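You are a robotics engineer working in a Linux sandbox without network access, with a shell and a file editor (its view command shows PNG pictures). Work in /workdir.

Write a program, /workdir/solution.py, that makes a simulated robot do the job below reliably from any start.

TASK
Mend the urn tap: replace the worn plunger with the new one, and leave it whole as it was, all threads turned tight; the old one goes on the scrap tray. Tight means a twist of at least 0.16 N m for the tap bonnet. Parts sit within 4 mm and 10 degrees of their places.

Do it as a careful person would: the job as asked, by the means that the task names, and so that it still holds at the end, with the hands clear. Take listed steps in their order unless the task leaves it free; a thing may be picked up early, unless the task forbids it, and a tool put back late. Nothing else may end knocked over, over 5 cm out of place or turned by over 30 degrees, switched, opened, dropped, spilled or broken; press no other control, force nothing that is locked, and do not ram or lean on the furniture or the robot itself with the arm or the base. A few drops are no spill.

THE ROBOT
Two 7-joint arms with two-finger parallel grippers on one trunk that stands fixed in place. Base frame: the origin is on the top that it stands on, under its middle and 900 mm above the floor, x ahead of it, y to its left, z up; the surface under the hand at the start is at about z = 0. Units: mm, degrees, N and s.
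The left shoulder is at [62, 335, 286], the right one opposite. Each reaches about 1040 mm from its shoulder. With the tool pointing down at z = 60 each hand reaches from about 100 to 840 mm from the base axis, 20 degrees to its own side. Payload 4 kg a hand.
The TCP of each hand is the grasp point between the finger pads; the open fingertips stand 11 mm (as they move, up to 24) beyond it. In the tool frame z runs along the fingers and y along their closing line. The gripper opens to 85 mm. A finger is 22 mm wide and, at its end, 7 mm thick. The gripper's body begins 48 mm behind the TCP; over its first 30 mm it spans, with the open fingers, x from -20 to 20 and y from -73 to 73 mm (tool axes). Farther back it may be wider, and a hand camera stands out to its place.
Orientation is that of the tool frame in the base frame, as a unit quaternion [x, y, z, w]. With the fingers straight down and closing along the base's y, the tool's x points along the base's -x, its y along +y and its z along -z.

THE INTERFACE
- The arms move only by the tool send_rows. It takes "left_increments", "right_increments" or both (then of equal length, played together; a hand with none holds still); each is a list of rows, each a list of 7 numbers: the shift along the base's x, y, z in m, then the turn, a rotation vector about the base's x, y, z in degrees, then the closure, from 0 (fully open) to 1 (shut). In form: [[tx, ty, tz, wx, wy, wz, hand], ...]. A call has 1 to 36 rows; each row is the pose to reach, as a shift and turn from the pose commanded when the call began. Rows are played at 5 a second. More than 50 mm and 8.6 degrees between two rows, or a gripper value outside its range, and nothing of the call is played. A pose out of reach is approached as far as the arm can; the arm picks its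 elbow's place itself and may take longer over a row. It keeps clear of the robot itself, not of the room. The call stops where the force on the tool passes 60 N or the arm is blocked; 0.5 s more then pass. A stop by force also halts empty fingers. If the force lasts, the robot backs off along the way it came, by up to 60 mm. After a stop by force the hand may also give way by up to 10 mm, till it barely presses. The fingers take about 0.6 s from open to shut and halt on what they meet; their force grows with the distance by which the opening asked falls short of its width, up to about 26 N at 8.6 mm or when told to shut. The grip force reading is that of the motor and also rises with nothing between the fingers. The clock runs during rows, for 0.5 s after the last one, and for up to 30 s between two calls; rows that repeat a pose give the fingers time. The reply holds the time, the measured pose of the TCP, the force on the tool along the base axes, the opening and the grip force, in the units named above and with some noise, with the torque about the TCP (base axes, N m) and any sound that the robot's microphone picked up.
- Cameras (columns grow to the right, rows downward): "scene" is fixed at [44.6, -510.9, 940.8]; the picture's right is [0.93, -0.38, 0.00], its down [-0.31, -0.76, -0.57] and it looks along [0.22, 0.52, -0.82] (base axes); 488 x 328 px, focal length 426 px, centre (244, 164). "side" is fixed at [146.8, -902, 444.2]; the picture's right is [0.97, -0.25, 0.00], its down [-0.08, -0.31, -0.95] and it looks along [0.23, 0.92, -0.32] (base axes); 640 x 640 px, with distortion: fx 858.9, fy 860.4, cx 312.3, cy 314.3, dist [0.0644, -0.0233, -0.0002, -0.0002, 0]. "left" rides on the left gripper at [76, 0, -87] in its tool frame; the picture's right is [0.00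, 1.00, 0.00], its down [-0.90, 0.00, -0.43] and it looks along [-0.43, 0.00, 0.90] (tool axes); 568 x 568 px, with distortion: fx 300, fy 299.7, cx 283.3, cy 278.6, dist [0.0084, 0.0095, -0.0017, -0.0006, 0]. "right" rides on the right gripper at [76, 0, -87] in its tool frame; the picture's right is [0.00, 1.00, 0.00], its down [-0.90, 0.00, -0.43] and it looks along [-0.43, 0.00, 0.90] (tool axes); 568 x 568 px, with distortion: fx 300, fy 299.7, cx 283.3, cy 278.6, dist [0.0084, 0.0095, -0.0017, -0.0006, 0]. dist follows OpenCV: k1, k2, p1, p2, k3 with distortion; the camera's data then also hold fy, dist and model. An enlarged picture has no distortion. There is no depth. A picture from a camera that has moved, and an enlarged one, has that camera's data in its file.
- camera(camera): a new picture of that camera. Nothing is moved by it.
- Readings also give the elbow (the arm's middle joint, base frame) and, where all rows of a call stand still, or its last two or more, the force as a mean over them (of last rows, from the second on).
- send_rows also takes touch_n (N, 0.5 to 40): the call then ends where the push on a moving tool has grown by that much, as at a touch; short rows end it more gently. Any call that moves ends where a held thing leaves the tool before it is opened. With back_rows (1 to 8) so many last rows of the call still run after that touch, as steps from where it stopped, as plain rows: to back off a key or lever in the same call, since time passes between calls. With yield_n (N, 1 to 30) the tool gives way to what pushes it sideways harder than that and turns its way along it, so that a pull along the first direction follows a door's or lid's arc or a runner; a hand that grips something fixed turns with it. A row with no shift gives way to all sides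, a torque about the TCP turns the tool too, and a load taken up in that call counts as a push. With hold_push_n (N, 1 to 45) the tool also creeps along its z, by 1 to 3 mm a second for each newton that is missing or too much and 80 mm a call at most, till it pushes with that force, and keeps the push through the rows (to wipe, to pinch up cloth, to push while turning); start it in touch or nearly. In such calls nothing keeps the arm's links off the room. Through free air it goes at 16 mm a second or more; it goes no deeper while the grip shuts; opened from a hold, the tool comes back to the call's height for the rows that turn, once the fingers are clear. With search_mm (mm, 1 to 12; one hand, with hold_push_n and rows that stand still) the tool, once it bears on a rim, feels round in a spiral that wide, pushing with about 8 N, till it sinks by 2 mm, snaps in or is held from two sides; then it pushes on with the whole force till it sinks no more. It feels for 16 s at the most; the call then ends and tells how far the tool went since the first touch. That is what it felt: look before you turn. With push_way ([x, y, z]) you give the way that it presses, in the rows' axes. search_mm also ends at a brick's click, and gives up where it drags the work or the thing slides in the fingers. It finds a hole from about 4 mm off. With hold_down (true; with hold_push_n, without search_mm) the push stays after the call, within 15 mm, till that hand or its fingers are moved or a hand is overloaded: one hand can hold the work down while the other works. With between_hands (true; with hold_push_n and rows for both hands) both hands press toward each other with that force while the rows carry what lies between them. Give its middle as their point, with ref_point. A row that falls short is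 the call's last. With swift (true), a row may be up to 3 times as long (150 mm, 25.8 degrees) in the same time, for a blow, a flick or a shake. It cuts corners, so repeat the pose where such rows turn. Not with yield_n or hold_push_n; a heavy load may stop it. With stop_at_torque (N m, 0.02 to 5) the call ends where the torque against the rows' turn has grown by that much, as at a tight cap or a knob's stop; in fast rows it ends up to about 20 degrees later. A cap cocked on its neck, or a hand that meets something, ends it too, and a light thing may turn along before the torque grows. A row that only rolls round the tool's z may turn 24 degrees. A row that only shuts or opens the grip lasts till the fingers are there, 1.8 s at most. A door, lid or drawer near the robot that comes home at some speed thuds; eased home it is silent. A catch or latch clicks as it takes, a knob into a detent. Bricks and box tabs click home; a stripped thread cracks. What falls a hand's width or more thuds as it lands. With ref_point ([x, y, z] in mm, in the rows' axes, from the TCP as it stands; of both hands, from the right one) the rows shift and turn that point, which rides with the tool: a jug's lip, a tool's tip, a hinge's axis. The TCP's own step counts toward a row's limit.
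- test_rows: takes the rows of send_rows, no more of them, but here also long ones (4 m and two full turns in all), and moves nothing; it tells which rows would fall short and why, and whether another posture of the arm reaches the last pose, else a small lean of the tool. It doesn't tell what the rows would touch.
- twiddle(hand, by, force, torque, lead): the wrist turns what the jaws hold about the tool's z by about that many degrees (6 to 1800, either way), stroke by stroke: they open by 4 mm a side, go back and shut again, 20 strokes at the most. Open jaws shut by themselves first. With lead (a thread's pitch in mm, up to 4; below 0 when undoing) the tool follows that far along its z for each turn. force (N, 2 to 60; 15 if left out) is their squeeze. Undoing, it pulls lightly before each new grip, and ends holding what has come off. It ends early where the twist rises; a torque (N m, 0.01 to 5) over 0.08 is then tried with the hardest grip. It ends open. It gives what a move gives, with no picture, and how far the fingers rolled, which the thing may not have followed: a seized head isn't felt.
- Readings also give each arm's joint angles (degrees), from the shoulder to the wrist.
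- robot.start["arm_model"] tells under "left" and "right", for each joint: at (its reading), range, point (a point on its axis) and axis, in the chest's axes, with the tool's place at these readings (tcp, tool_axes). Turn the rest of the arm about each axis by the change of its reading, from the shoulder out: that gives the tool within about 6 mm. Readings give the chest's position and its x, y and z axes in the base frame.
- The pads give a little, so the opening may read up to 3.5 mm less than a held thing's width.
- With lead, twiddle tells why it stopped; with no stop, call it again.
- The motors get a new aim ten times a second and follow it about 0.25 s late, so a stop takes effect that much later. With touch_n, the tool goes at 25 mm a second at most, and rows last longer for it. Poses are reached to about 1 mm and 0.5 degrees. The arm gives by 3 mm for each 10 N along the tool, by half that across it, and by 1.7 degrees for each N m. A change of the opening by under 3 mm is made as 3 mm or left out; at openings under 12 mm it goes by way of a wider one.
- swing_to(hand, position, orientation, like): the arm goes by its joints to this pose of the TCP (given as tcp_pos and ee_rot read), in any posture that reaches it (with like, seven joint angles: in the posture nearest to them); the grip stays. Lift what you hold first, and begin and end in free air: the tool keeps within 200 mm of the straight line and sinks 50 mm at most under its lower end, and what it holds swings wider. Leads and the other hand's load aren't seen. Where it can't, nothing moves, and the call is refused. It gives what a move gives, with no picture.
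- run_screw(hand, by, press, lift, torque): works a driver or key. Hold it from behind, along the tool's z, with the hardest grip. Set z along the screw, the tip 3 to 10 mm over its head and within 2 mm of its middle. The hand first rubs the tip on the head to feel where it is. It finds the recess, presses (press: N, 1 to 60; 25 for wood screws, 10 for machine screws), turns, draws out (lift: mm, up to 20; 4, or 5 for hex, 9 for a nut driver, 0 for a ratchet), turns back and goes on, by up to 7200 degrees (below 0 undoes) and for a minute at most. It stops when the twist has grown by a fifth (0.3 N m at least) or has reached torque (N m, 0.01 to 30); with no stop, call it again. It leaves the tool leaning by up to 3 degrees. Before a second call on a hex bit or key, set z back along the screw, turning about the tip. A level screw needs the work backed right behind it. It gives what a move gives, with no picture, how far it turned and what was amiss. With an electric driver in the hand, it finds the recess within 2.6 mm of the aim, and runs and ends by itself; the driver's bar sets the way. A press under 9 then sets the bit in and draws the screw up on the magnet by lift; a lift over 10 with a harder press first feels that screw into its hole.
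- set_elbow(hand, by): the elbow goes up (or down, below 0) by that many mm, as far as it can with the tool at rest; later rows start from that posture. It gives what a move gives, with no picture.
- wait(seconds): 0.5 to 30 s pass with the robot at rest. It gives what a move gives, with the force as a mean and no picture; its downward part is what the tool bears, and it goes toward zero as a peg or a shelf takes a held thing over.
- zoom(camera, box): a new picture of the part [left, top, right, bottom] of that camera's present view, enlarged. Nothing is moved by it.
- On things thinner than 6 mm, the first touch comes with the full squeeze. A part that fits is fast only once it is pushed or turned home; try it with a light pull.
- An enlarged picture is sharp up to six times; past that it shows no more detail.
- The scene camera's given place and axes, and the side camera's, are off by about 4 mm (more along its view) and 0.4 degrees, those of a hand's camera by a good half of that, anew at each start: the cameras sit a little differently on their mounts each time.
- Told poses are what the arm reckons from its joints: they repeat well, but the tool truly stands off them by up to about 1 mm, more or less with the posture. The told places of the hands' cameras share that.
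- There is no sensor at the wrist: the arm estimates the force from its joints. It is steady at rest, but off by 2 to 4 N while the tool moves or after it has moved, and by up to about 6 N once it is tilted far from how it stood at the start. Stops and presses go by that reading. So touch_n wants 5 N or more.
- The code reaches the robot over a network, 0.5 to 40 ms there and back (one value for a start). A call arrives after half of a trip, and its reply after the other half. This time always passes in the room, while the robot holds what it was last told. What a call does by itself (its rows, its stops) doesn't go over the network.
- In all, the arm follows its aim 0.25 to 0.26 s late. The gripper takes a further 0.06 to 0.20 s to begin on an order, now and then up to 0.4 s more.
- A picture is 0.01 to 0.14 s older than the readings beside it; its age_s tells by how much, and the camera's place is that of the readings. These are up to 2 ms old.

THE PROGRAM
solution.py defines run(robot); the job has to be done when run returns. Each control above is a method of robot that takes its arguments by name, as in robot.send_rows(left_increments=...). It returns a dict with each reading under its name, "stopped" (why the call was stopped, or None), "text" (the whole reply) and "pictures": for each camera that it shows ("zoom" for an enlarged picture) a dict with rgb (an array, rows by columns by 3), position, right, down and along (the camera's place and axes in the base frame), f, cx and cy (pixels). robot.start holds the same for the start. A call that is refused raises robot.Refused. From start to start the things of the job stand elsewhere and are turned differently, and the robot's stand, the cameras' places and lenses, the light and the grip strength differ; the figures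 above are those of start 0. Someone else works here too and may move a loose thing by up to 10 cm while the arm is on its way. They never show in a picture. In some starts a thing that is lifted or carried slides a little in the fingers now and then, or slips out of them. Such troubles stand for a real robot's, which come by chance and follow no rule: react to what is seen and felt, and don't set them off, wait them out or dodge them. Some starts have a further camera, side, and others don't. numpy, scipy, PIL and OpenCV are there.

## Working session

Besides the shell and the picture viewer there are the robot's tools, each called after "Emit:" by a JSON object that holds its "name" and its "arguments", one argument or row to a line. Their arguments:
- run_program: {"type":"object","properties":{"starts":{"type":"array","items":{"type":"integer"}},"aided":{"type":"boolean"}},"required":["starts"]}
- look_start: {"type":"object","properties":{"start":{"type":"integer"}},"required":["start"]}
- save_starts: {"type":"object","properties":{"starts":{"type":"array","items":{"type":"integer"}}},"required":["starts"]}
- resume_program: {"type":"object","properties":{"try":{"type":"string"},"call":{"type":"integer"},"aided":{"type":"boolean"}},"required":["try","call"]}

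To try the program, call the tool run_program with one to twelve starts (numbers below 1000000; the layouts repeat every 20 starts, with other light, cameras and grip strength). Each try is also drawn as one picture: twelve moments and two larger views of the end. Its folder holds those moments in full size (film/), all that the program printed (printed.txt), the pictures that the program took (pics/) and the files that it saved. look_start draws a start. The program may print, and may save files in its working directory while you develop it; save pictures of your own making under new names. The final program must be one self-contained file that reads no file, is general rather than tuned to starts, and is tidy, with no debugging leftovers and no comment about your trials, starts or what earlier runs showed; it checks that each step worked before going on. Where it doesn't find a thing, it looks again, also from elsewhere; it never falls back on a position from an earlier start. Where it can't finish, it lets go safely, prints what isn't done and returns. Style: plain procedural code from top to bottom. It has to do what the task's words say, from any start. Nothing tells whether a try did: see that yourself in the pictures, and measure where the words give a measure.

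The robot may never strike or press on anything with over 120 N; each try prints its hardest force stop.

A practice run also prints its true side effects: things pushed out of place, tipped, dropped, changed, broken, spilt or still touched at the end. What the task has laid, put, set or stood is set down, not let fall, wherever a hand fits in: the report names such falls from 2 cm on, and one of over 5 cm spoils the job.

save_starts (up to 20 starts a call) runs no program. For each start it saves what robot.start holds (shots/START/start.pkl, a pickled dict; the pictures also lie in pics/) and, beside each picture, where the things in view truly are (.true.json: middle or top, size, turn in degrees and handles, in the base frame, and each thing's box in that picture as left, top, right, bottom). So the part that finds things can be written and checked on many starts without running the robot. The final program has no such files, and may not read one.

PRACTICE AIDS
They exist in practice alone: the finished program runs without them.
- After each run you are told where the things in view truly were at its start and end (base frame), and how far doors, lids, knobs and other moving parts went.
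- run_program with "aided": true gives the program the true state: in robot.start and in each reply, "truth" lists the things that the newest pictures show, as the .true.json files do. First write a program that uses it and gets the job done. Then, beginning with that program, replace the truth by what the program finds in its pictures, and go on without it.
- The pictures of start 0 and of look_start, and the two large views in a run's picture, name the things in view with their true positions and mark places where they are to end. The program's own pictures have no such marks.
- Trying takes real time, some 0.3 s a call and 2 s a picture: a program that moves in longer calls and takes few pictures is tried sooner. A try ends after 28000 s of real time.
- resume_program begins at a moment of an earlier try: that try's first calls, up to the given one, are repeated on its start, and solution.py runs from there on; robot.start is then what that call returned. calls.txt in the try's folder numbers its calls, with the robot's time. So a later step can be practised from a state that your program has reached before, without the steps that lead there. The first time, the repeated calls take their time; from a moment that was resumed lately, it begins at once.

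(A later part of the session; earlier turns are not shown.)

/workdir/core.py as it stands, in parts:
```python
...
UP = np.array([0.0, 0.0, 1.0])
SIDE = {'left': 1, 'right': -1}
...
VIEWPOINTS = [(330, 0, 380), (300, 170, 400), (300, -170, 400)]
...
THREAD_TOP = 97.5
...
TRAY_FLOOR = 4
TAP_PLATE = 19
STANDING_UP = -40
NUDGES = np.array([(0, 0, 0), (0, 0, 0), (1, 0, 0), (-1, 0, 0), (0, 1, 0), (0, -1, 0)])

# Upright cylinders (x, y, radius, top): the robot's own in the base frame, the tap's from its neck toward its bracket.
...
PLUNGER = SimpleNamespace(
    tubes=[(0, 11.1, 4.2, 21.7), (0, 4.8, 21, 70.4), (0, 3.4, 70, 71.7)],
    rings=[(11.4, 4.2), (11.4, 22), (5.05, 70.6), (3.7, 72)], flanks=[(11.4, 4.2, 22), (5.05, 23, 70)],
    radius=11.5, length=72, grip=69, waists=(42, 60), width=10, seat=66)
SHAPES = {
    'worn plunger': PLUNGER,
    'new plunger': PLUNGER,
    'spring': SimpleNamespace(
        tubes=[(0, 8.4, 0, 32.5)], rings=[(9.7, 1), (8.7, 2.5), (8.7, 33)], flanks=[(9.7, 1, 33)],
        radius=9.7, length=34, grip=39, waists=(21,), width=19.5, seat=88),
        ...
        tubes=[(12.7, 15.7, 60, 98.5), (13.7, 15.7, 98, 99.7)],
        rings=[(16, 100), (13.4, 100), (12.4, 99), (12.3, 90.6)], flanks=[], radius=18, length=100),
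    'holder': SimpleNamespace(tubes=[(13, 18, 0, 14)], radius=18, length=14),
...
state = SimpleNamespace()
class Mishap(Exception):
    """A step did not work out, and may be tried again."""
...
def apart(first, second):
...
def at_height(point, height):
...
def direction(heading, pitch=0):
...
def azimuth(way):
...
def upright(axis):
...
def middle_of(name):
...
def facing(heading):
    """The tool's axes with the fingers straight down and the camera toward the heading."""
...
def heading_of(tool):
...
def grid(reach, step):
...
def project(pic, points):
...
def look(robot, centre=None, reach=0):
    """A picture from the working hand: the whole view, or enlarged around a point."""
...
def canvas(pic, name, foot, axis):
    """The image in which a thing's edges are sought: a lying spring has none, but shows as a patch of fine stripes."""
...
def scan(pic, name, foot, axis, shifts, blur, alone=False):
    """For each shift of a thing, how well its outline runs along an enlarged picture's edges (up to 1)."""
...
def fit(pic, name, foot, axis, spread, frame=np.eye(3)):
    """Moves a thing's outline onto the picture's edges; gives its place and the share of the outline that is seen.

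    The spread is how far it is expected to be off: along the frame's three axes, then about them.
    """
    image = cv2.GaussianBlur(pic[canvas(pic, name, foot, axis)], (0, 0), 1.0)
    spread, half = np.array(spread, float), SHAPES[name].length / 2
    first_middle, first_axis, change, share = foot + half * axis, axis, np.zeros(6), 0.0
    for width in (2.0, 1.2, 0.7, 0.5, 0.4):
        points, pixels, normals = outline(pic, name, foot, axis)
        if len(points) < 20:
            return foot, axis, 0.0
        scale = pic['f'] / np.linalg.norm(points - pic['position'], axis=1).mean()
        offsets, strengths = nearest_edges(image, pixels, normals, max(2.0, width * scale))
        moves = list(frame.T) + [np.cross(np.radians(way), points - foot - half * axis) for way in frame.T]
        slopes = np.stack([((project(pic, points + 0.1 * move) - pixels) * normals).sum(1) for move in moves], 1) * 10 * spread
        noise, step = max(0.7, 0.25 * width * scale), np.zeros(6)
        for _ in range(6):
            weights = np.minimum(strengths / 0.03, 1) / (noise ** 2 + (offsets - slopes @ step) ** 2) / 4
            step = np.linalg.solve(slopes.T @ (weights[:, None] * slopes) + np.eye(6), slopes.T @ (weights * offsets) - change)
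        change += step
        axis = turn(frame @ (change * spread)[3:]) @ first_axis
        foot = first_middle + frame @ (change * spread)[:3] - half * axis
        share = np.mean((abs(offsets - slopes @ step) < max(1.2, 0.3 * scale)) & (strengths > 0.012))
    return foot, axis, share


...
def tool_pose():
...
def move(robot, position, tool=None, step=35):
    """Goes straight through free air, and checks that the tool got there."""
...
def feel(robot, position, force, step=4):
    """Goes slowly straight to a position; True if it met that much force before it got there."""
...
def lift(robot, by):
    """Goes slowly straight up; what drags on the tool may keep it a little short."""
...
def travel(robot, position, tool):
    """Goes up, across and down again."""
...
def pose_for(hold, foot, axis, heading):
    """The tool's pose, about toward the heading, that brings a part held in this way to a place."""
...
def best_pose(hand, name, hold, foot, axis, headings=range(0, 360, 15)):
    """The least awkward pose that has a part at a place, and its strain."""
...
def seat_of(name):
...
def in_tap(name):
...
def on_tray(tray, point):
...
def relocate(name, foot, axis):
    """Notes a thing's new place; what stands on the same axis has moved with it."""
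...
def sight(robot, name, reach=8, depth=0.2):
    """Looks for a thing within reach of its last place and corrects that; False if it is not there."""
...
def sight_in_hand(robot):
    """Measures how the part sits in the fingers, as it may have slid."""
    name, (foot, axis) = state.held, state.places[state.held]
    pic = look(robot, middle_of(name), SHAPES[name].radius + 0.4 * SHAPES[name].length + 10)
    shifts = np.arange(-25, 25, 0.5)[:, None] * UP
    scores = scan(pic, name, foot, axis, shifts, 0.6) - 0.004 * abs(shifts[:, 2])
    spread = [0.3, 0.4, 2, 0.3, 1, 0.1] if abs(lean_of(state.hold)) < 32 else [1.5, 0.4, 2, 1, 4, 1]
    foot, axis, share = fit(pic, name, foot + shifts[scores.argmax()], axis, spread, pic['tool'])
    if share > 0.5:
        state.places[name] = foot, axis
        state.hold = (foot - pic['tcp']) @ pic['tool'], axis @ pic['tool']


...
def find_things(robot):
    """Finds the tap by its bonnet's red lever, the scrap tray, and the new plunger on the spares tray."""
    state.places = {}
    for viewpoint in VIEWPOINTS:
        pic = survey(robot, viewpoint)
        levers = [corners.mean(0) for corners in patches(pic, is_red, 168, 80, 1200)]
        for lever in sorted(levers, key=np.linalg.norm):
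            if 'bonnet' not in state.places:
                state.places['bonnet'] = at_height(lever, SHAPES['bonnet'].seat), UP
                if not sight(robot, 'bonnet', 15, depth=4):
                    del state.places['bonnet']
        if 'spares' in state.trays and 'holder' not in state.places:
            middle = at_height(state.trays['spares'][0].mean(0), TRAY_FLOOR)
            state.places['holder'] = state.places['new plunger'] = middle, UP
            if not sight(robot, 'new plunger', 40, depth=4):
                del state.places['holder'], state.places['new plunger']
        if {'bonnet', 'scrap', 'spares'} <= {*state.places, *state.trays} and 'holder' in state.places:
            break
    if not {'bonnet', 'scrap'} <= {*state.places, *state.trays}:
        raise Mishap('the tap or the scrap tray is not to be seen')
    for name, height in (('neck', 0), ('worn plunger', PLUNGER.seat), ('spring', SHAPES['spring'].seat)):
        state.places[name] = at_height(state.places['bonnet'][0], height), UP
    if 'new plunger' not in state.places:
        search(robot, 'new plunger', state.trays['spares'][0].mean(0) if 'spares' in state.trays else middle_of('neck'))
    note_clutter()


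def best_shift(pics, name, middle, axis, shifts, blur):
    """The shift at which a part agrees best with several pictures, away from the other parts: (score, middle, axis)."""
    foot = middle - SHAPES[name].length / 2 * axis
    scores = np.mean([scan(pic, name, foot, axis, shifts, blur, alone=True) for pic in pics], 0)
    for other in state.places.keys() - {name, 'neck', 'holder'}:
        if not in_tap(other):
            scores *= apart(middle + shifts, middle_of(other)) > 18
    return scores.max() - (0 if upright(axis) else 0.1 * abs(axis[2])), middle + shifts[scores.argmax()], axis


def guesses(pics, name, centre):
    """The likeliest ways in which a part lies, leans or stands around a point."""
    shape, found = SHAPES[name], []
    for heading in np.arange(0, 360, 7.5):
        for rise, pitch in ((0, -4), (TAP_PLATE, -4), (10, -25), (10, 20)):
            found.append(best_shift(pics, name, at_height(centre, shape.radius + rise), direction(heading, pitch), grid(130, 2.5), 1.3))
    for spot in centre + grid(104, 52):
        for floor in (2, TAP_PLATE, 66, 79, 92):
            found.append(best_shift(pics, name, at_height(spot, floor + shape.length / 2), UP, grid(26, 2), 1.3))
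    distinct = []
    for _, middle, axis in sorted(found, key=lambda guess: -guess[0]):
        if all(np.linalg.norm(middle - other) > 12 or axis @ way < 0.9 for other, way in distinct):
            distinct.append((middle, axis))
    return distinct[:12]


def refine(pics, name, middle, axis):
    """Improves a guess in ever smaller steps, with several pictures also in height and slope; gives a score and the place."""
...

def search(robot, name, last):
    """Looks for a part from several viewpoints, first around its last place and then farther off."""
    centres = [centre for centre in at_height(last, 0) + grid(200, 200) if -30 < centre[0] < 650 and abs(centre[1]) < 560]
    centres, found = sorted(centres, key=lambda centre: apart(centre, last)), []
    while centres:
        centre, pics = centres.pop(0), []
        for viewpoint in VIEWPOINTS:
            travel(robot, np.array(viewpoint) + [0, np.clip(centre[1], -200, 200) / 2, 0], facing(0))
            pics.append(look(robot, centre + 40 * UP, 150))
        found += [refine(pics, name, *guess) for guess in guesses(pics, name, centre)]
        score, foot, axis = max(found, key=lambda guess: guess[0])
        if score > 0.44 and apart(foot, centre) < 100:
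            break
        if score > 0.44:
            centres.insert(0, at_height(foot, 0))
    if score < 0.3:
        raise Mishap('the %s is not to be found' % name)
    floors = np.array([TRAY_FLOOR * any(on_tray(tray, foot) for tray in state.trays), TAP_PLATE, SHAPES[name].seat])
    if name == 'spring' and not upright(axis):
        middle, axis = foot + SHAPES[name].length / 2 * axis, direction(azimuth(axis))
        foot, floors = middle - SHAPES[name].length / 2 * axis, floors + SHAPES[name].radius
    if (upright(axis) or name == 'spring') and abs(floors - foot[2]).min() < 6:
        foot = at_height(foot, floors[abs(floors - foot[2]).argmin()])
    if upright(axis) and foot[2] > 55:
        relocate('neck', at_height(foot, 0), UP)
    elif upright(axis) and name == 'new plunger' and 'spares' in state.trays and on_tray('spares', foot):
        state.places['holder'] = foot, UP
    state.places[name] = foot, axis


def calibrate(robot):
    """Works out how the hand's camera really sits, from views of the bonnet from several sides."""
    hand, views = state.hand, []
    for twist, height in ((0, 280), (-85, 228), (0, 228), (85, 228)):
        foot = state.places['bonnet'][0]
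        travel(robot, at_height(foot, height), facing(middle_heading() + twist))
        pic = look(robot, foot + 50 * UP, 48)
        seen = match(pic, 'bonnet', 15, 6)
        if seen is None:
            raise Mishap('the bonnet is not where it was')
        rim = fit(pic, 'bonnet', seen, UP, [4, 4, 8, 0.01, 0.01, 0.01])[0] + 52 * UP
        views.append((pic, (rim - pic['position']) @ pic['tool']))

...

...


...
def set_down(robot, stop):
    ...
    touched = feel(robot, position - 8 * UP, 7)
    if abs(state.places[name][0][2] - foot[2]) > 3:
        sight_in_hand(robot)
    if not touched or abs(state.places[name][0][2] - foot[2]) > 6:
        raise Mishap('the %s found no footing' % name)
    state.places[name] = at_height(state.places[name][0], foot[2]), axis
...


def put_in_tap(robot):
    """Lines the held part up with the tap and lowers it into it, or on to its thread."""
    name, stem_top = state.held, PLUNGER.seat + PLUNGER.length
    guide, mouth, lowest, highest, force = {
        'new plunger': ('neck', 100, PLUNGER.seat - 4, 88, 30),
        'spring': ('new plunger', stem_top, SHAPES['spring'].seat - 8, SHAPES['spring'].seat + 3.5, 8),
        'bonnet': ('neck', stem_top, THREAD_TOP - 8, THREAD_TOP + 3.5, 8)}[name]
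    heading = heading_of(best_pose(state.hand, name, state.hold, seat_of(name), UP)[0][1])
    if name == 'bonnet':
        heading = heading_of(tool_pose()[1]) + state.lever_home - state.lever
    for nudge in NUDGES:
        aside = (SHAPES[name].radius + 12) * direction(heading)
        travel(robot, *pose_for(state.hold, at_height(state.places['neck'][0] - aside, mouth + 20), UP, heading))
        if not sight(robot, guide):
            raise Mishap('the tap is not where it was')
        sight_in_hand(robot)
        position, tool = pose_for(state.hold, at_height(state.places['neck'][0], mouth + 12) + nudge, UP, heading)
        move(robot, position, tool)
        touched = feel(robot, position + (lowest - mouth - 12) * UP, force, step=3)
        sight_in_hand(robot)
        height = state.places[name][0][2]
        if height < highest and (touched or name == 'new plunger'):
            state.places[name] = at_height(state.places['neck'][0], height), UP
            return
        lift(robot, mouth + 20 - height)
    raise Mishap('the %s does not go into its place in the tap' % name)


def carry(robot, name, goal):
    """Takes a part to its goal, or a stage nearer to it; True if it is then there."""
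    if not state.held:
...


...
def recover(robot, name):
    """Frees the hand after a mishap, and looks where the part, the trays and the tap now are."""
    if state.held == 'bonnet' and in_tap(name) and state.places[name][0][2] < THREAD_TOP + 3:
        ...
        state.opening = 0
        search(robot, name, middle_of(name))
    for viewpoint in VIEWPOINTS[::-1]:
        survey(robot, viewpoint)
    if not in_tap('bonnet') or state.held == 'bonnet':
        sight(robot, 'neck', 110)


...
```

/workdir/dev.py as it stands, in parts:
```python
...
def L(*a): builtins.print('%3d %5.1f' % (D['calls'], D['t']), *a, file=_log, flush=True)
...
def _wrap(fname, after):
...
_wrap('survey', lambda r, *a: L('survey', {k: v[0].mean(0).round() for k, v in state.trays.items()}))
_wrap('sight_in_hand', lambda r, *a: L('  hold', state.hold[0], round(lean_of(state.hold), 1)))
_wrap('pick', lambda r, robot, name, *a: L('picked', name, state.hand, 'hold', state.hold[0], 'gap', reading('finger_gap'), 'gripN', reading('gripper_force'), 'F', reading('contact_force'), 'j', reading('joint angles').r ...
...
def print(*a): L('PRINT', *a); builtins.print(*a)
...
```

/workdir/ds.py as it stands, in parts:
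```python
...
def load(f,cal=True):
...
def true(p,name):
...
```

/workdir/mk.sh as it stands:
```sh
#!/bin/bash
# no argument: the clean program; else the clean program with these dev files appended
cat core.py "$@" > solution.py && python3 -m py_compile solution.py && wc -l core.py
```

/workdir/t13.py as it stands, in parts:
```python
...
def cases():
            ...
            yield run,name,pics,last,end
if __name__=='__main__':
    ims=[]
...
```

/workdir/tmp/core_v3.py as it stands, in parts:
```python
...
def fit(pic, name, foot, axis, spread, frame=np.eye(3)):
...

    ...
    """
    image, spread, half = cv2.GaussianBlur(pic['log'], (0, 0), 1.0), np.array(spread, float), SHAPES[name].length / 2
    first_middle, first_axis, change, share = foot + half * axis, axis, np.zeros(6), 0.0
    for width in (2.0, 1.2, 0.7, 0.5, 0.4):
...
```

View /workdir/tmp/m.png

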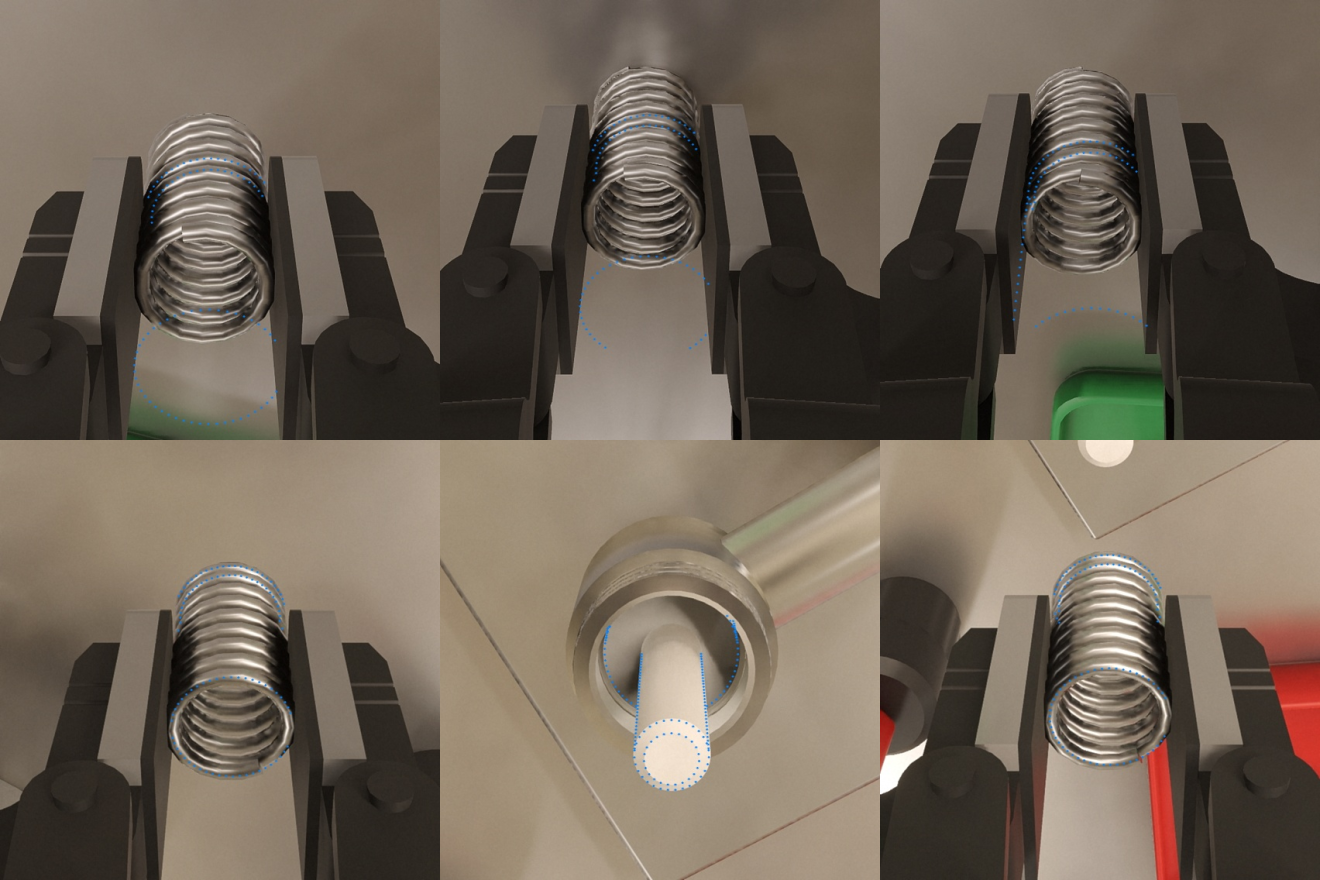

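```bash
cd /workdir && cat > t24.py <<'EOF'
from ds import *
import core
F=[]
for f in sorted(glob.glob('runs/0[12][14567]_*/p[0-9]*.json')):
    d=json.load(open(f))
    if d.get('held')=='spring' and 'dist' not in d and d.get('truth'):
        p=load(f.replace('.json','.png'),False); t=true(p,'spring')
        if not t or t['tilt']>5: continue
        c=np.array(t['centre']); uv=project(p,c)
        if abs(uv-284).max()>200 or np.linalg.norm(c-p['tcp'])>50: continue
        foot,axis=np.array(d['places']['spring'])
        if abs(uv[0]-284)>40 or np.linalg.norm(project(p,foot+17*axis)-284)>120: continue
        p['places']={k:tuple(np.array(v)) for k,v in d['places'].items()}
        F.append((p,at_height(foot,c[2]-17),axis))
print(len(F))
sh=np.arange(-25,25,0.5)[:,None]*UP
oc=core.canvas
def test(label,fn):
    out=[]
    for p,foot,axis in F:
        state.places=dict(p['places']); state.places['spring']=foot,axis
        s=fn(p,foot,axis); near=abs(sh[:,2])<2.6
        out.append((s[near].max(),s[near].max()-s[~near].max(),s[near].max()-s[abs(sh[:,2])>5].max(),sh[s.argmax(),2]))
    out=np.array(out); print(label,'true',np.percentile(out[:,0],[0,10,50]),'margin',np.percentile(out[:,1],[0,5,10,50]),'far margin',np.percentile(out[:,2],[0,5,10,50]),'z',np.percentile(out[:,3],[0,5,50,95,100]))
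if __name__=='__main__':
    for rings in ([(9.7,1),(8.7,2.5),(8.7,33)],[(9.7,1),(9.7,33),(7.7,33)],[(9.7,1),(9.7,33)]):
        SHAPES['spring'].rings=rings; print(rings)
        core.canvas=oc
        for blur in (0.3,0.6): test(' log%.1f'%blur,lambda p,f,a:scan(p,'spring',f,a,sh,blur))
        core.canvas=lambda pic,name,foot,axis:oc(pic,name,foot,np.zeros(3))
        for blur in (0.6,1.2): test(' str%.1f'%blur,lambda p,f,a:scan(p,'spring',f,a,sh,blur))
EOF
python3 t24.py
```

```text
55
[(9.7, 1), (8.7, 2.5), (8.7, 33)]
 log0.3 true [0.29 0.39 0.61] margin [-0.07 -0.01  0.02  0.15] far margin [-0.07  0.01  0.03  0.16] z [-2.  -1.5  0.5  3.5 19. ]
 log0.6 true [0.3  0.34 0.45] margin [-0.05 -0.04 -0.02  0.05] far margin [-0.05 -0.03 -0.01  0.06] z [-22.    -2.65   0.5   16.5   24.  ]
 str0.6 true [-0.13 -0.04  0.12] margin [-0.2  -0.14 -0.11 -0.  ] far margin [-0.2  -0.14 -0.11  0.04] z [-25.   -8.5   2.5  18.5  21. ]
 str1.2 true [-0.14 -0.04  0.18] margin [-0.23 -0.16 -0.1   0.  ] far margin [-0.23 -0.16 -0.1   0.06] z [-24.5   -8.7    2.5   21.15  22.5 ]
[(9.7, 1), (9.7, 33), (7.7, 33)]
 log0.3 true [0.37 0.4  0.54] margin [-0.03  0.01  0.03  0.1 ] far margin [-0.03  0.06  0.07  0.14] z [-6.   -2.65  0.    1.5   2.5 ]
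 log0.6 true [0.27 0.33 0.44] margin [-0.11 -0.03  0.    0.09] far margin [-0.08 -0.01  0.04  0.13] z [-19.5   -2.     0.5    3.45  18.  ]
 str0.6 true [-0.06  0.01  0.1 ] margin [-0.22 -0.15 -0.11 -0.02] far margin [-0.22 -0.15 -0.11 -0.01] z [-20.5  -0.5   4.   21.8  24.5]
 str1.2 true [-0.06  0.02  0.15] margin [-0.3  -0.17 -0.17 -0.04] far margin [-0.3  -0.17 -0.17 -0.03] z [-25.   -0.8   5.5  21.5  24.5]
[(9.7, 1), (9.7, 33)]
 log0.3 true [0.34 0.39 0.51] margin [-0.11 -0.04 -0.03  0.08] far margin [-0.11 -0.02  0.01  0.13] z [-3.   -1.8   0.5  17.45 22.  ]
 log0.6 true [0.25 0.32 0.41] margin [-0.19 -0.09 -0.07  0.05] far margin [-0.17 -0.08 -0.05  0.07] z [-25.    -3.25   0.    15.5   22.5 ]
 str0.6 true [-0.12 -0.01  0.14] margin [-0.23 -0.18 -0.14  0.01] far margin [-0.23 -0.18 -0.14  0.04] z [-24.   -19.45   2.    20.5   23.5 ]
 str1.2 true [-0.21 -0.01  0.18] margin [-0.34 -0.19 -0.13  0.01] far margin [-0.34 -0.19 -0.13  0.04] z [-23.    -7.25   2.    21.45  24.  ]
```

```bash
cd /workdir && python3 - <<'EOF'
s=open('core.py').read()
def rep(a,b,n=1):
    global s
    assert s.count(a)>=1,a
    s=s.replace(a,b)
rep('''    image = cv2.GaussianBlur(pic[canvas(pic, name, foot, axis)], (0, 0), 1.0)
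    spread, half = np.array(spread, float), SHAPES[name].length / 2
''','''    image, spread, half = cv2.GaussianBlur(pic['log'], (0, 0), 1.0), np.array(spread, float), SHAPES[name].length / 2
''')
rep('''    """Measures how the part sits in the fingers, as it may have slid."""
    name, (foot, axis) = state.held, state.places[state.held]
''','''    """Measures how the part sits in the fingers, as it may have slid; the spring, whose coils all look alike, is left to touch."""
    name, (foot, axis) = state.held, state.places[state.held]
    if name == 'spring':
        return
''')
rep('''    if abs(state.places[name][0][2] - foot[2]) > 3:
        sight_in_hand(robot)
    if not touched or abs(state.places[name][0][2] - foot[2]) > 6:
''','''    if not touched or state.places[name][0][2] > foot[2] + LONGEST_SLIDE:
''')
rep("STANDING_UP = -40\n","STANDING_UP = -40\nLONGEST_SLIDE = 20\n")
old=s[s.index("def put_in_tap("):s.index("def carry(")]
s=s.replace(old,'''def put_in_tap(robot):
    """Lines the held part up with the tap and lowers it into it, or on to its thread."""
    name, stem_top = state.held, PLUNGER.seat + PLUNGER.length
    guide, mouth, lowest, highest, force = {
        'new plunger': ('neck', 100, PLUNGER.seat - 4, 88, 30),
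        'spring': ('new plunger', stem_top + 12, SHAPES['spring'].seat - 8, SHAPES['spring'].seat + LONGEST_SLIDE, 8),
        'bonnet': ('neck', stem_top, THREAD_TOP - 8, THREAD_TOP + 3.5, 8)}[name]
    heading = heading_of(best_pose(state.hand, name, state.hold, seat_of(name), UP)[0][1])
    if name == 'bonnet':
        heading = heading_of(tool_pose()[1]) + state.lever_home - state.lever
    for nudge in NUDGES:
        aside = (SHAPES[name].radius + 12) * direction(heading)
        travel(robot, *pose_for(state.hold, at_height(state.places['neck'][0] - aside, mouth + 20), UP, heading))
        if not sight(robot, guide):
            search(robot, 'neck')
            continue
        sight_in_hand(robot)
        position, tool = pose_for(state.hold, at_height(state.places['neck'][0], mouth + 12) + nudge, UP, heading)
        move(robot, position, tool)
        touched = feel(robot, position + (lowest - mouth - 12) * UP, force, step=3)
        sight_in_hand(robot)
        height = state.places[name][0][2]
        if height < highest and (touched or name == 'new plunger'):
            state.places[name] = at_height(state.places['neck'][0], height), UP
            return
        lift(robot, mouth + 20 - height)
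    raise Mishap('the %s does not go into its place in the tap' % name)


''')
rep('''    if not in_tap('bonnet') or state.held == 'bonnet':
        sight(robot, 'neck', 110)
''','')
rep('''    """Frees the hand after a mishap, and looks where the part, the trays and the tap now are."""''','''    """Frees the hand after a mishap, and looks where the part and the trays now are."""''')
rep("search(robot, name, middle_of(name))","search(robot, name)")
rep('''        search(robot, 'new plunger', state.trays['spares'][0].mean(0) if 'spares' in state.trays else middle_of('neck'))
''','''        near = state.trays['spares'][0].mean(0) if 'spares' in state.trays else middle_of('neck') + [0, 200, 0]
        state.places['new plunger'] = at_height(near, TRAY_FLOOR), UP
        search(robot, 'new plunger')
''')
old=s[s.index("def search("):s.index("def calibrate(")]
s=s.replace(old,'''def settle(name, foot, axis):
    """Notes a place that was worked out from afar, put right by what the thing must be resting on."""
    shape = SHAPES[name]
    floors = np.array([TRAY_FLOOR * any(on_tray(tray, foot) for tray in state.trays), TAP_PLATE, shape.seat])
    if name == 'spring' and not upright(axis):
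        middle, axis = foot + shape.length / 2 * axis, direction(azimuth(axis))
        foot, floors = middle - shape.length / 2 * axis, floors + shape.radius
    if (upright(axis) or name == 'spring') and abs(floors - foot[2]).min() < 6:
        foot = at_height(foot, floors[abs(floors - foot[2]).argmin()])
    if name == 'neck' or upright(axis) and foot[2] > 55:
        relocate('neck', at_height(foot, 0), UP)
    elif name == 'new plunger' and upright(axis) and 'spares' in state.trays and on_tray('spares', foot):
        state.places['holder'] = foot, UP
    if name != 'neck':
        state.places[name] = foot, axis


def search(robot, name):
    """Looks for a thing from several viewpoints, first around its last place and then farther off."""
    last, side, found = at_height(middle_of(name), 0), SIDE[state.hand], []
    centres = [centre for centre in last + grid(200, 200) if -30 < centre[0] < 650 and abs(centre[1]) < 560]
    centres.sort(key=lambda centre: apart(centre, last))
    while centres:
        centre, pics = centres.pop(0), []
        for viewpoint in VIEWPOINTS:
            travel(robot, np.array(viewpoint) + [0, side * np.clip(side * centre[1] / 2, 0, 100), 0], facing(0))
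            pics.append(look(robot, centre + 40 * UP, 150))
        found += [refine(pics, name, *guess) for guess in guesses(pics, name, centre)]
        score, foot, axis = max(found, key=lambda guess: guess[0])
        if score > 0.44 and apart(foot, centre) < 100:
            break
        if score > 0.44:
            centres.insert(0, at_height(foot, 0))
    if not found or score < 0.3:
        raise Mishap('the %s is not to be found' % name)
    settle(name, foot, axis)


''')
rep('''    for heading in np.arange(0, 360, 7.5):
        for rise''','''    for heading in np.arange(0, 360, 7.5) if name != 'neck' else ():
        for rise''')
rep("for floor in (2, TAP_PLATE, 66, 79, 92):","for floor in (2, TAP_PLATE, 66, 79, 92) if name != 'neck' else (0,):")
rep("flanks=[], radius=18, length=100)","flanks=[], radius=18, length=100, seat=0)")
rep("        if not in_tap(other):\n            scores *=","        if not in_tap(other) and other != state.held:\n            scores *=")
open('core.py','w').write(s)
d=open('dev.py').read()
d=d.replace("_wrap('sight_in_hand', lambda r, *a: L(","_wrap('sight_in_hand', lambda r, *a: state.held != 'spring' and L(")
open('dev.py','w').write(d)
EOF
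cat > t25.py <<'EOF'
from t13 import *
state.held=None
for k,(run,name,pics,last,end) in enumerate(cases()):
    state.places={'neck':(np.zeros(3),UP)}
    b=end['urn tap body']; c=at_height(np.array(b[0])-15*direction(b[1]+90),0)
    R=sorted([refine(pics,'neck',*g) for g in guesses(pics,'neck',at_height(last,0))],key=lambda r:-r[0])
    print(run[-3:],(c-last)[:2].round(),[('%.2f'%r[0],(r[1]-c).round()) for r in R[:1]],[('%.2f'%r[0],(r[1]-c).round()) for r in R if apart(r[1],c)>10][:1])
EOF
python3 t25.py
```

```text
142 [-67.  -0.] [('0.61', array([ 0.,  0., -1.]))] [('0.21', array([76.,  5., -6.]))]
142 [-61.  -1.] [('0.61', array([ 0.,  1., -1.]))] [('0.19', array([  43., -124.,    5.]))]
142 [-49.  89.] [('0.62', array([ 1.,  0., -1.]))] [('0.19', array([ 40., -64.,  -7.]))]
142 [-57. -93.] [('0.60', array([-0.,  1., -1.]))] [('0.26', array([130., 121.,   2.]))]
148 [-48.  43.] [('0.42', array([-0., -2.,  2.]))] [('0.24', array([-14.,  69.,  -4.]))]
148 [52. 67.] [('0.41', array([-0., -2.,  2.]))] [('0.20', array([ 48.,  50., -10.]))]
148 [ 0. -1.] [('0.42', array([-0., -2.,  2.]))] [('0.23', array([-14.,  70.,  -4.]))]
148 [ 18. -48.] [('0.41', array([-0., -2.,  2.]))] [('0.23', array([-14.,  70.,  -4.]))]
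151 [-68. -94.] [('0.42', array([-1., -0.,  1.]))] [('0.30', array([-45., 153.,   4.]))]
151 [-36. -45.] [('0.44', array([-1., -0.,  2.]))] [('0.30', array([-50., 154.,  -2.]))]
151 [-0.  1.] [('0.43', array([-1.,  0.,  1.]))] [('0.24', array([ 45., -66.,   2.]))]
151 [  53. -113.] [('0.43', array([-0., -0.,  2.]))] [('0.29', array([-50., 155.,  -3.]))]
154 [-16.  22.] [('0.52', array([ 0., -1.,  1.]))] [('0.21', array([-44., -76., -10.]))]
154 [-36.  39.] [('0.53', array([-0., -1.,  1.]))] [('0.20', array([-43., -77.,  -6.]))]
154 [-11.  51.] [('0.54', array([ 0., -1.,  2.]))] [('0.19', array([-45., -77.,  -8.]))]
154 [ -52. -201.] [('0.19', array([ 81., 173.,  -0.]))] [('0.19', array([ 81., 173.,  -0.]))]
```

```bash
cd /workdir && python3 - <<'EOF'
s=open('core.py').read()
s=s.replace('''        if score > 0.44 and apart(foot, centre) < 100:
            break
        if score > 0.44:
            centres.insert(0, at_height(foot, 0))
''','''        if score > min(0.4 + 0.015 * state.mishaps, 0.5):
            if apart(foot, centre) < 100:
                break
            centres.insert(0, at_height(foot, 0))
''')
open('core.py','w').write(s)
EOF
cp core.py tmp/core_v5.py; ./mk.sh dev.py dev_slip.py; cat > lg.sh <<'EOF'
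#!/bin/bash
# lg.sh try-prefix : mishaps and finds of each run
for d in runs/$1*; do echo "== $d"; grep "SLIP\|MISHAP\|FOUND\|Traceback\|Error\|leant\|choose.*[49]0$" $d/log.txt | cut -c1-130 | uniq -f2 | head -${2:-14}; done
EOF
chmod +x lg.sh
```

```text
1172 core.py
```

Emit:
{"name": "run_program", "arguments": {
  "starts": [121,122,123,126,127,128],
  "aided": true
}}

```text
start 121: the program ran to its end; ended at 655 s after 404 calls; force stops 0; side effects: none; picture: runs/026_start121/film.png
truly, at the start (base frame, mm): urn tap body middle [299.0, 75.0, 50.0], turned -51.0 degrees; new plunger middle [336.0, 312.0, 40.0], turned -71.0 degrees; tap bonnet middle [287.0, 66.0, 135.0], turned -51.0 degrees; scrap tray middle [205.0, -153.0, 15.0], turned 4.0 degrees; urn tap leaflet middle [603.0, 302.0, 133.0], turned -84.0 degrees; spares tray middle [330.0, 331.0, 9.0], turned -71.0 degrees; chopping board middle [650.0, -220.0, 7.0], turned 90.0 degrees
truly, at the end (base frame, mm): urn tap body middle [298.0, 75.0, 50.0], turned -51.0 degrees; new plunger middle [287.0, 66.0, 102.0], turned 104.0 degrees; tap spring middle [286.0, 65.0, 105.0], turned -84.0 degrees; tap bonnet middle [287.0, 66.0, 135.0], turned -51.0 degrees; worn plunger middle [205.0, -155.0, 40.0], turned -82.0 degrees; scrap tray middle [206.0, -153.0, 15.0], turned 4.0 degrees
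Trying again: the bonnet is no longer in the fingers
Trying again: the new plunger is no longer in the fingers

start 122: the program ran to its end; ended at 1070 s after 651 calls; force stops 0; side effects: none; picture: runs/026_start122/film.png
truly, at the start (base frame, mm): urn tap body middle [172.0, -57.0, 50.0], turned -88.0 degrees; new plunger middle [269.0, 114.0, 40.0], turned -70.0 degrees; tap bonnet middle [157.0, -57.0, 135.0], turned -88.0 degrees; scrap tray middle [278.0, -263.0, 15.0], turned -76.0 degrees; urn tap leaflet middle [586.0, 77.0, 133.0], turned -106.0 degrees; spares tray middle [262.0, 133.0, 9.0], turned -70.0 degrees
truly, at the end (base frame, mm): urn tap body middle [172.0, -57.0, 50.0], turned -88.0 degrees; new plunger middle [157.0, -57.0, 102.0], turned 89.0 degrees; tap spring middle [168.0, 30.0, 9.0], turned 65.0 degrees; tap bonnet middle [305.0, -58.0, 45.0], turned -68.0 degrees; worn plunger middle [278.0, -266.0, 40.0], turned -88.0 degrees; scrap tray middle [278.0, -263.0, 15.0], turned -76.0 degrees
Trying again: the new plunger is no longer in the fingers
Trying again: the fingers met something over the new plunger
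Trying again: the fingers met something over the new plunger
Trying again: the spring is no longer in the fingers
Trying again: no hand can get at the spring
Trying again: no hand can get at the spring
Trying again: no hand can get at the spring
Trying again: the fingers met something over the spring
Trying again: the fingers met something over the spring
Trying again: no hand can get at the spring
Trying again: no hand can get at the spring
Trying again: no hand can get at the spring
Trying again: no hand can get at the spring
Trying again: no hand can get at the spring
Trying again: no hand can get at the spring
Trying again: no hand can get at the spring
Trying again: no hand can get at the spring
Stopped, as the spring could not be brought to the tap. Not done: spring to the tap, bonnet to the tap.

start 123: the program ran to its end; ended at 947 s after 541 calls; force stops 0; side effects: none; picture: runs/026_start123/film.png
truly, at the start (base frame, mm): urn tap body middle [332.0, 26.0, 50.0], turned -27.0 degrees; new plunger middle [303.0, 257.0, 40.0], turned -65.0 degrees; tap bonnet middle [326.0, 13.0, 135.0], turned -27.0 degrees; scrap tray middle [223.0, -196.0, 15.0], turned 78.0 degrees; spares tray middle [294.0, 275.0, 9.0], turned -65.0 degrees; urn tap leaflet middle [626.0, 151.0, 133.0], turned -89.0 degrees; chopping board middle [650.0, -270.0, 7.0], turned 90.0 degrees
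truly, at the end (base frame, mm): urn tap body middle [332.0, 26.0, 50.0], turned -27.0 degrees; new plunger middle [326.0, 13.0, 102.0], turned -95.0 degrees; tap bonnet middle [326.0, 12.0, 135.0], turned 154.0 degrees; worn plunger middle [219.0, -197.0, 40.0], turned 5.0 degrees; scrap tray middle [223.0, -196.0, 15.0], turned 78.0 degrees
Trying again: the bonnet is no longer in the fingers
Trying again: the bonnet has not stayed in its place
Trying again: the bonnet is no longer in the fingers
Trying again: the bonnet is no longer in the fingers
Trying again: the bonnet has not stayed in its place
Trying again: the worn plunger is no longer in the fingers

start 126: the program ran to its end; ended at 572 s after 352 calls; force stops 0; side effects: none; picture: runs/026_start126/film.png
truly, at the start (base frame, mm): urn tap body middle [175.0, -22.0, 50.0], turned -59.0 degrees; new plunger middle [300.0, 196.0, 40.0], turned -95.0 degrees; tap bonnet middle [162.0, -30.0, 135.0], turned -59.0 degrees; scrap tray middle [234.0, -255.0, 15.0], turned -16.0 degrees; urn tap leaflet middle [582.0, 157.0, 133.0], turned -108.0 degrees; spares tray middle [302.0, 215.0, 9.0], turned -95.0 degrees
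truly, at the end (base frame, mm): urn tap body middle [174.0, -22.0, 50.0], turned -59.0 degrees; new plunger middle [162.0, -30.0, 102.0], turned -141.0 degrees; tap bonnet middle [162.0, -30.0, 135.0], turned -59.0 degrees; worn plunger middle [231.0, -255.0, 40.0], turned -59.0 degrees; scrap tray middle [234.0, -255.0, 15.0], turned -16.0 degrees; tea towel middle [499.0, -680.0, 3.0], its own corners [[611.0, -770.0, 1.0], [612.0, -764.0, 3.0], [604.0, -765.0, 5.0], [601.0, -768.0, 6.0]], 26% lying open
Trying again: the spring is no longer in the fingers
Trying again: the bonnet is no longer in the fingers

start 127: the program ran to its end; ended at 543 s after 350 calls; force stops 0; side effects: none; picture: runs/026_start127/film.png
truly, at the start (base frame, mm): urn tap body middle [364.0, -88.0, 50.0], turned -129.0 degrees; new plunger middle [300.0, 116.0, 40.0], turned -97.0 degrees; tap bonnet middle [352.0, -79.0, 135.0], turned -129.0 degrees; scrap tray middle [251.0, -319.0, 15.0], turned 57.0 degrees; urn tap leaflet middle [628.0, 120.0, 133.0], turned -73.0 degrees; spares tray middle [302.0, 136.0, 9.0], turned -97.0 degrees; chopping board middle [650.0, -420.0, 7.0], turned 90.0 degrees
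truly, at the end (base frame, mm): urn tap body middle [363.0, -88.0, 50.0], turned -128.0 degrees; new plunger middle [352.0, -79.0, 102.0], turned -111.0 degrees; tap bonnet middle [352.0, -79.0, 135.0], turned 63.0 degrees; worn plunger middle [251.0, -321.0, 40.0], turned -145.0 degrees; scrap tray middle [251.0, -319.0, 15.0], turned 57.0 degrees
truly, parts that move: label drawer slides from 0 (shut) to 240 (open) mm: 0 at the start, 0 to 0 on the way, 0 at the end; scoop drawer slides from 0 (shut) to 240 (open) mm: 0 at the start, 0 to 0 on the way, 0 at the end
Trying again: the spring is no longer in the fingers
Trying again: the bonnet is no longer in the fingers

start 128: the program ran to its end; ended at 645 s after 401 calls; force stops 0; side effects: none; picture: runs/026_start128/film.png
truly, at the start (base frame, mm): urn tap body middle [272.0, -8.0, 50.0], turned -43.0 degrees; new plunger middle [211.0, 165.0, 40.0], turned -99.0 degrees; tap bonnet middle [261.0, -19.0, 135.0], turned -43.0 degrees; scrap tray middle [214.0, -297.0, 15.0], turned 110.0 degrees; chopping board middle [550.0, -370.0, 7.0], turned 90.0 degrees; urn tap leaflet middle [560.0, 81.0, 133.0], turned -97.0 degrees; spares tray middle [214.0, 185.0, 9.0], turned -99.0 degrees
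truly, at the end (base frame, mm): urn tap body middle [272.0, -9.0, 50.0], turned -43.0 degrees; new plunger middle [261.0, -20.0, 102.0], turned -115.0 degrees; tap bonnet middle [261.0, -20.0, 135.0], turned -45.0 degrees; worn plunger middle [213.0, -300.0, 40.0], turned -59.0 degrees; scrap tray middle [214.0, -297.0, 15.0], turned 110.0 degrees; tea towel middle [449.0, -730.0, 3.0], its own corners [[561.0, -820.0, 1.0], [562.0, -814.0, 3.0], [554.0, -815.0, 5.0], [551.0, -818.0, 6.0]], 26% lying open
truly, parts that move: label drawer slides from 0 (shut) to 240 (open) mm: 0 at the start, 0 to 0 on the way, 0 at the end; scoop drawer slides from 0 (shut) to 240 (open) mm: 0 at the start, 0 to 0 on the way, 0 at the end
Trying again: the spring is no longer in the fingers
Trying again: the spring is no longer in the fingers
```

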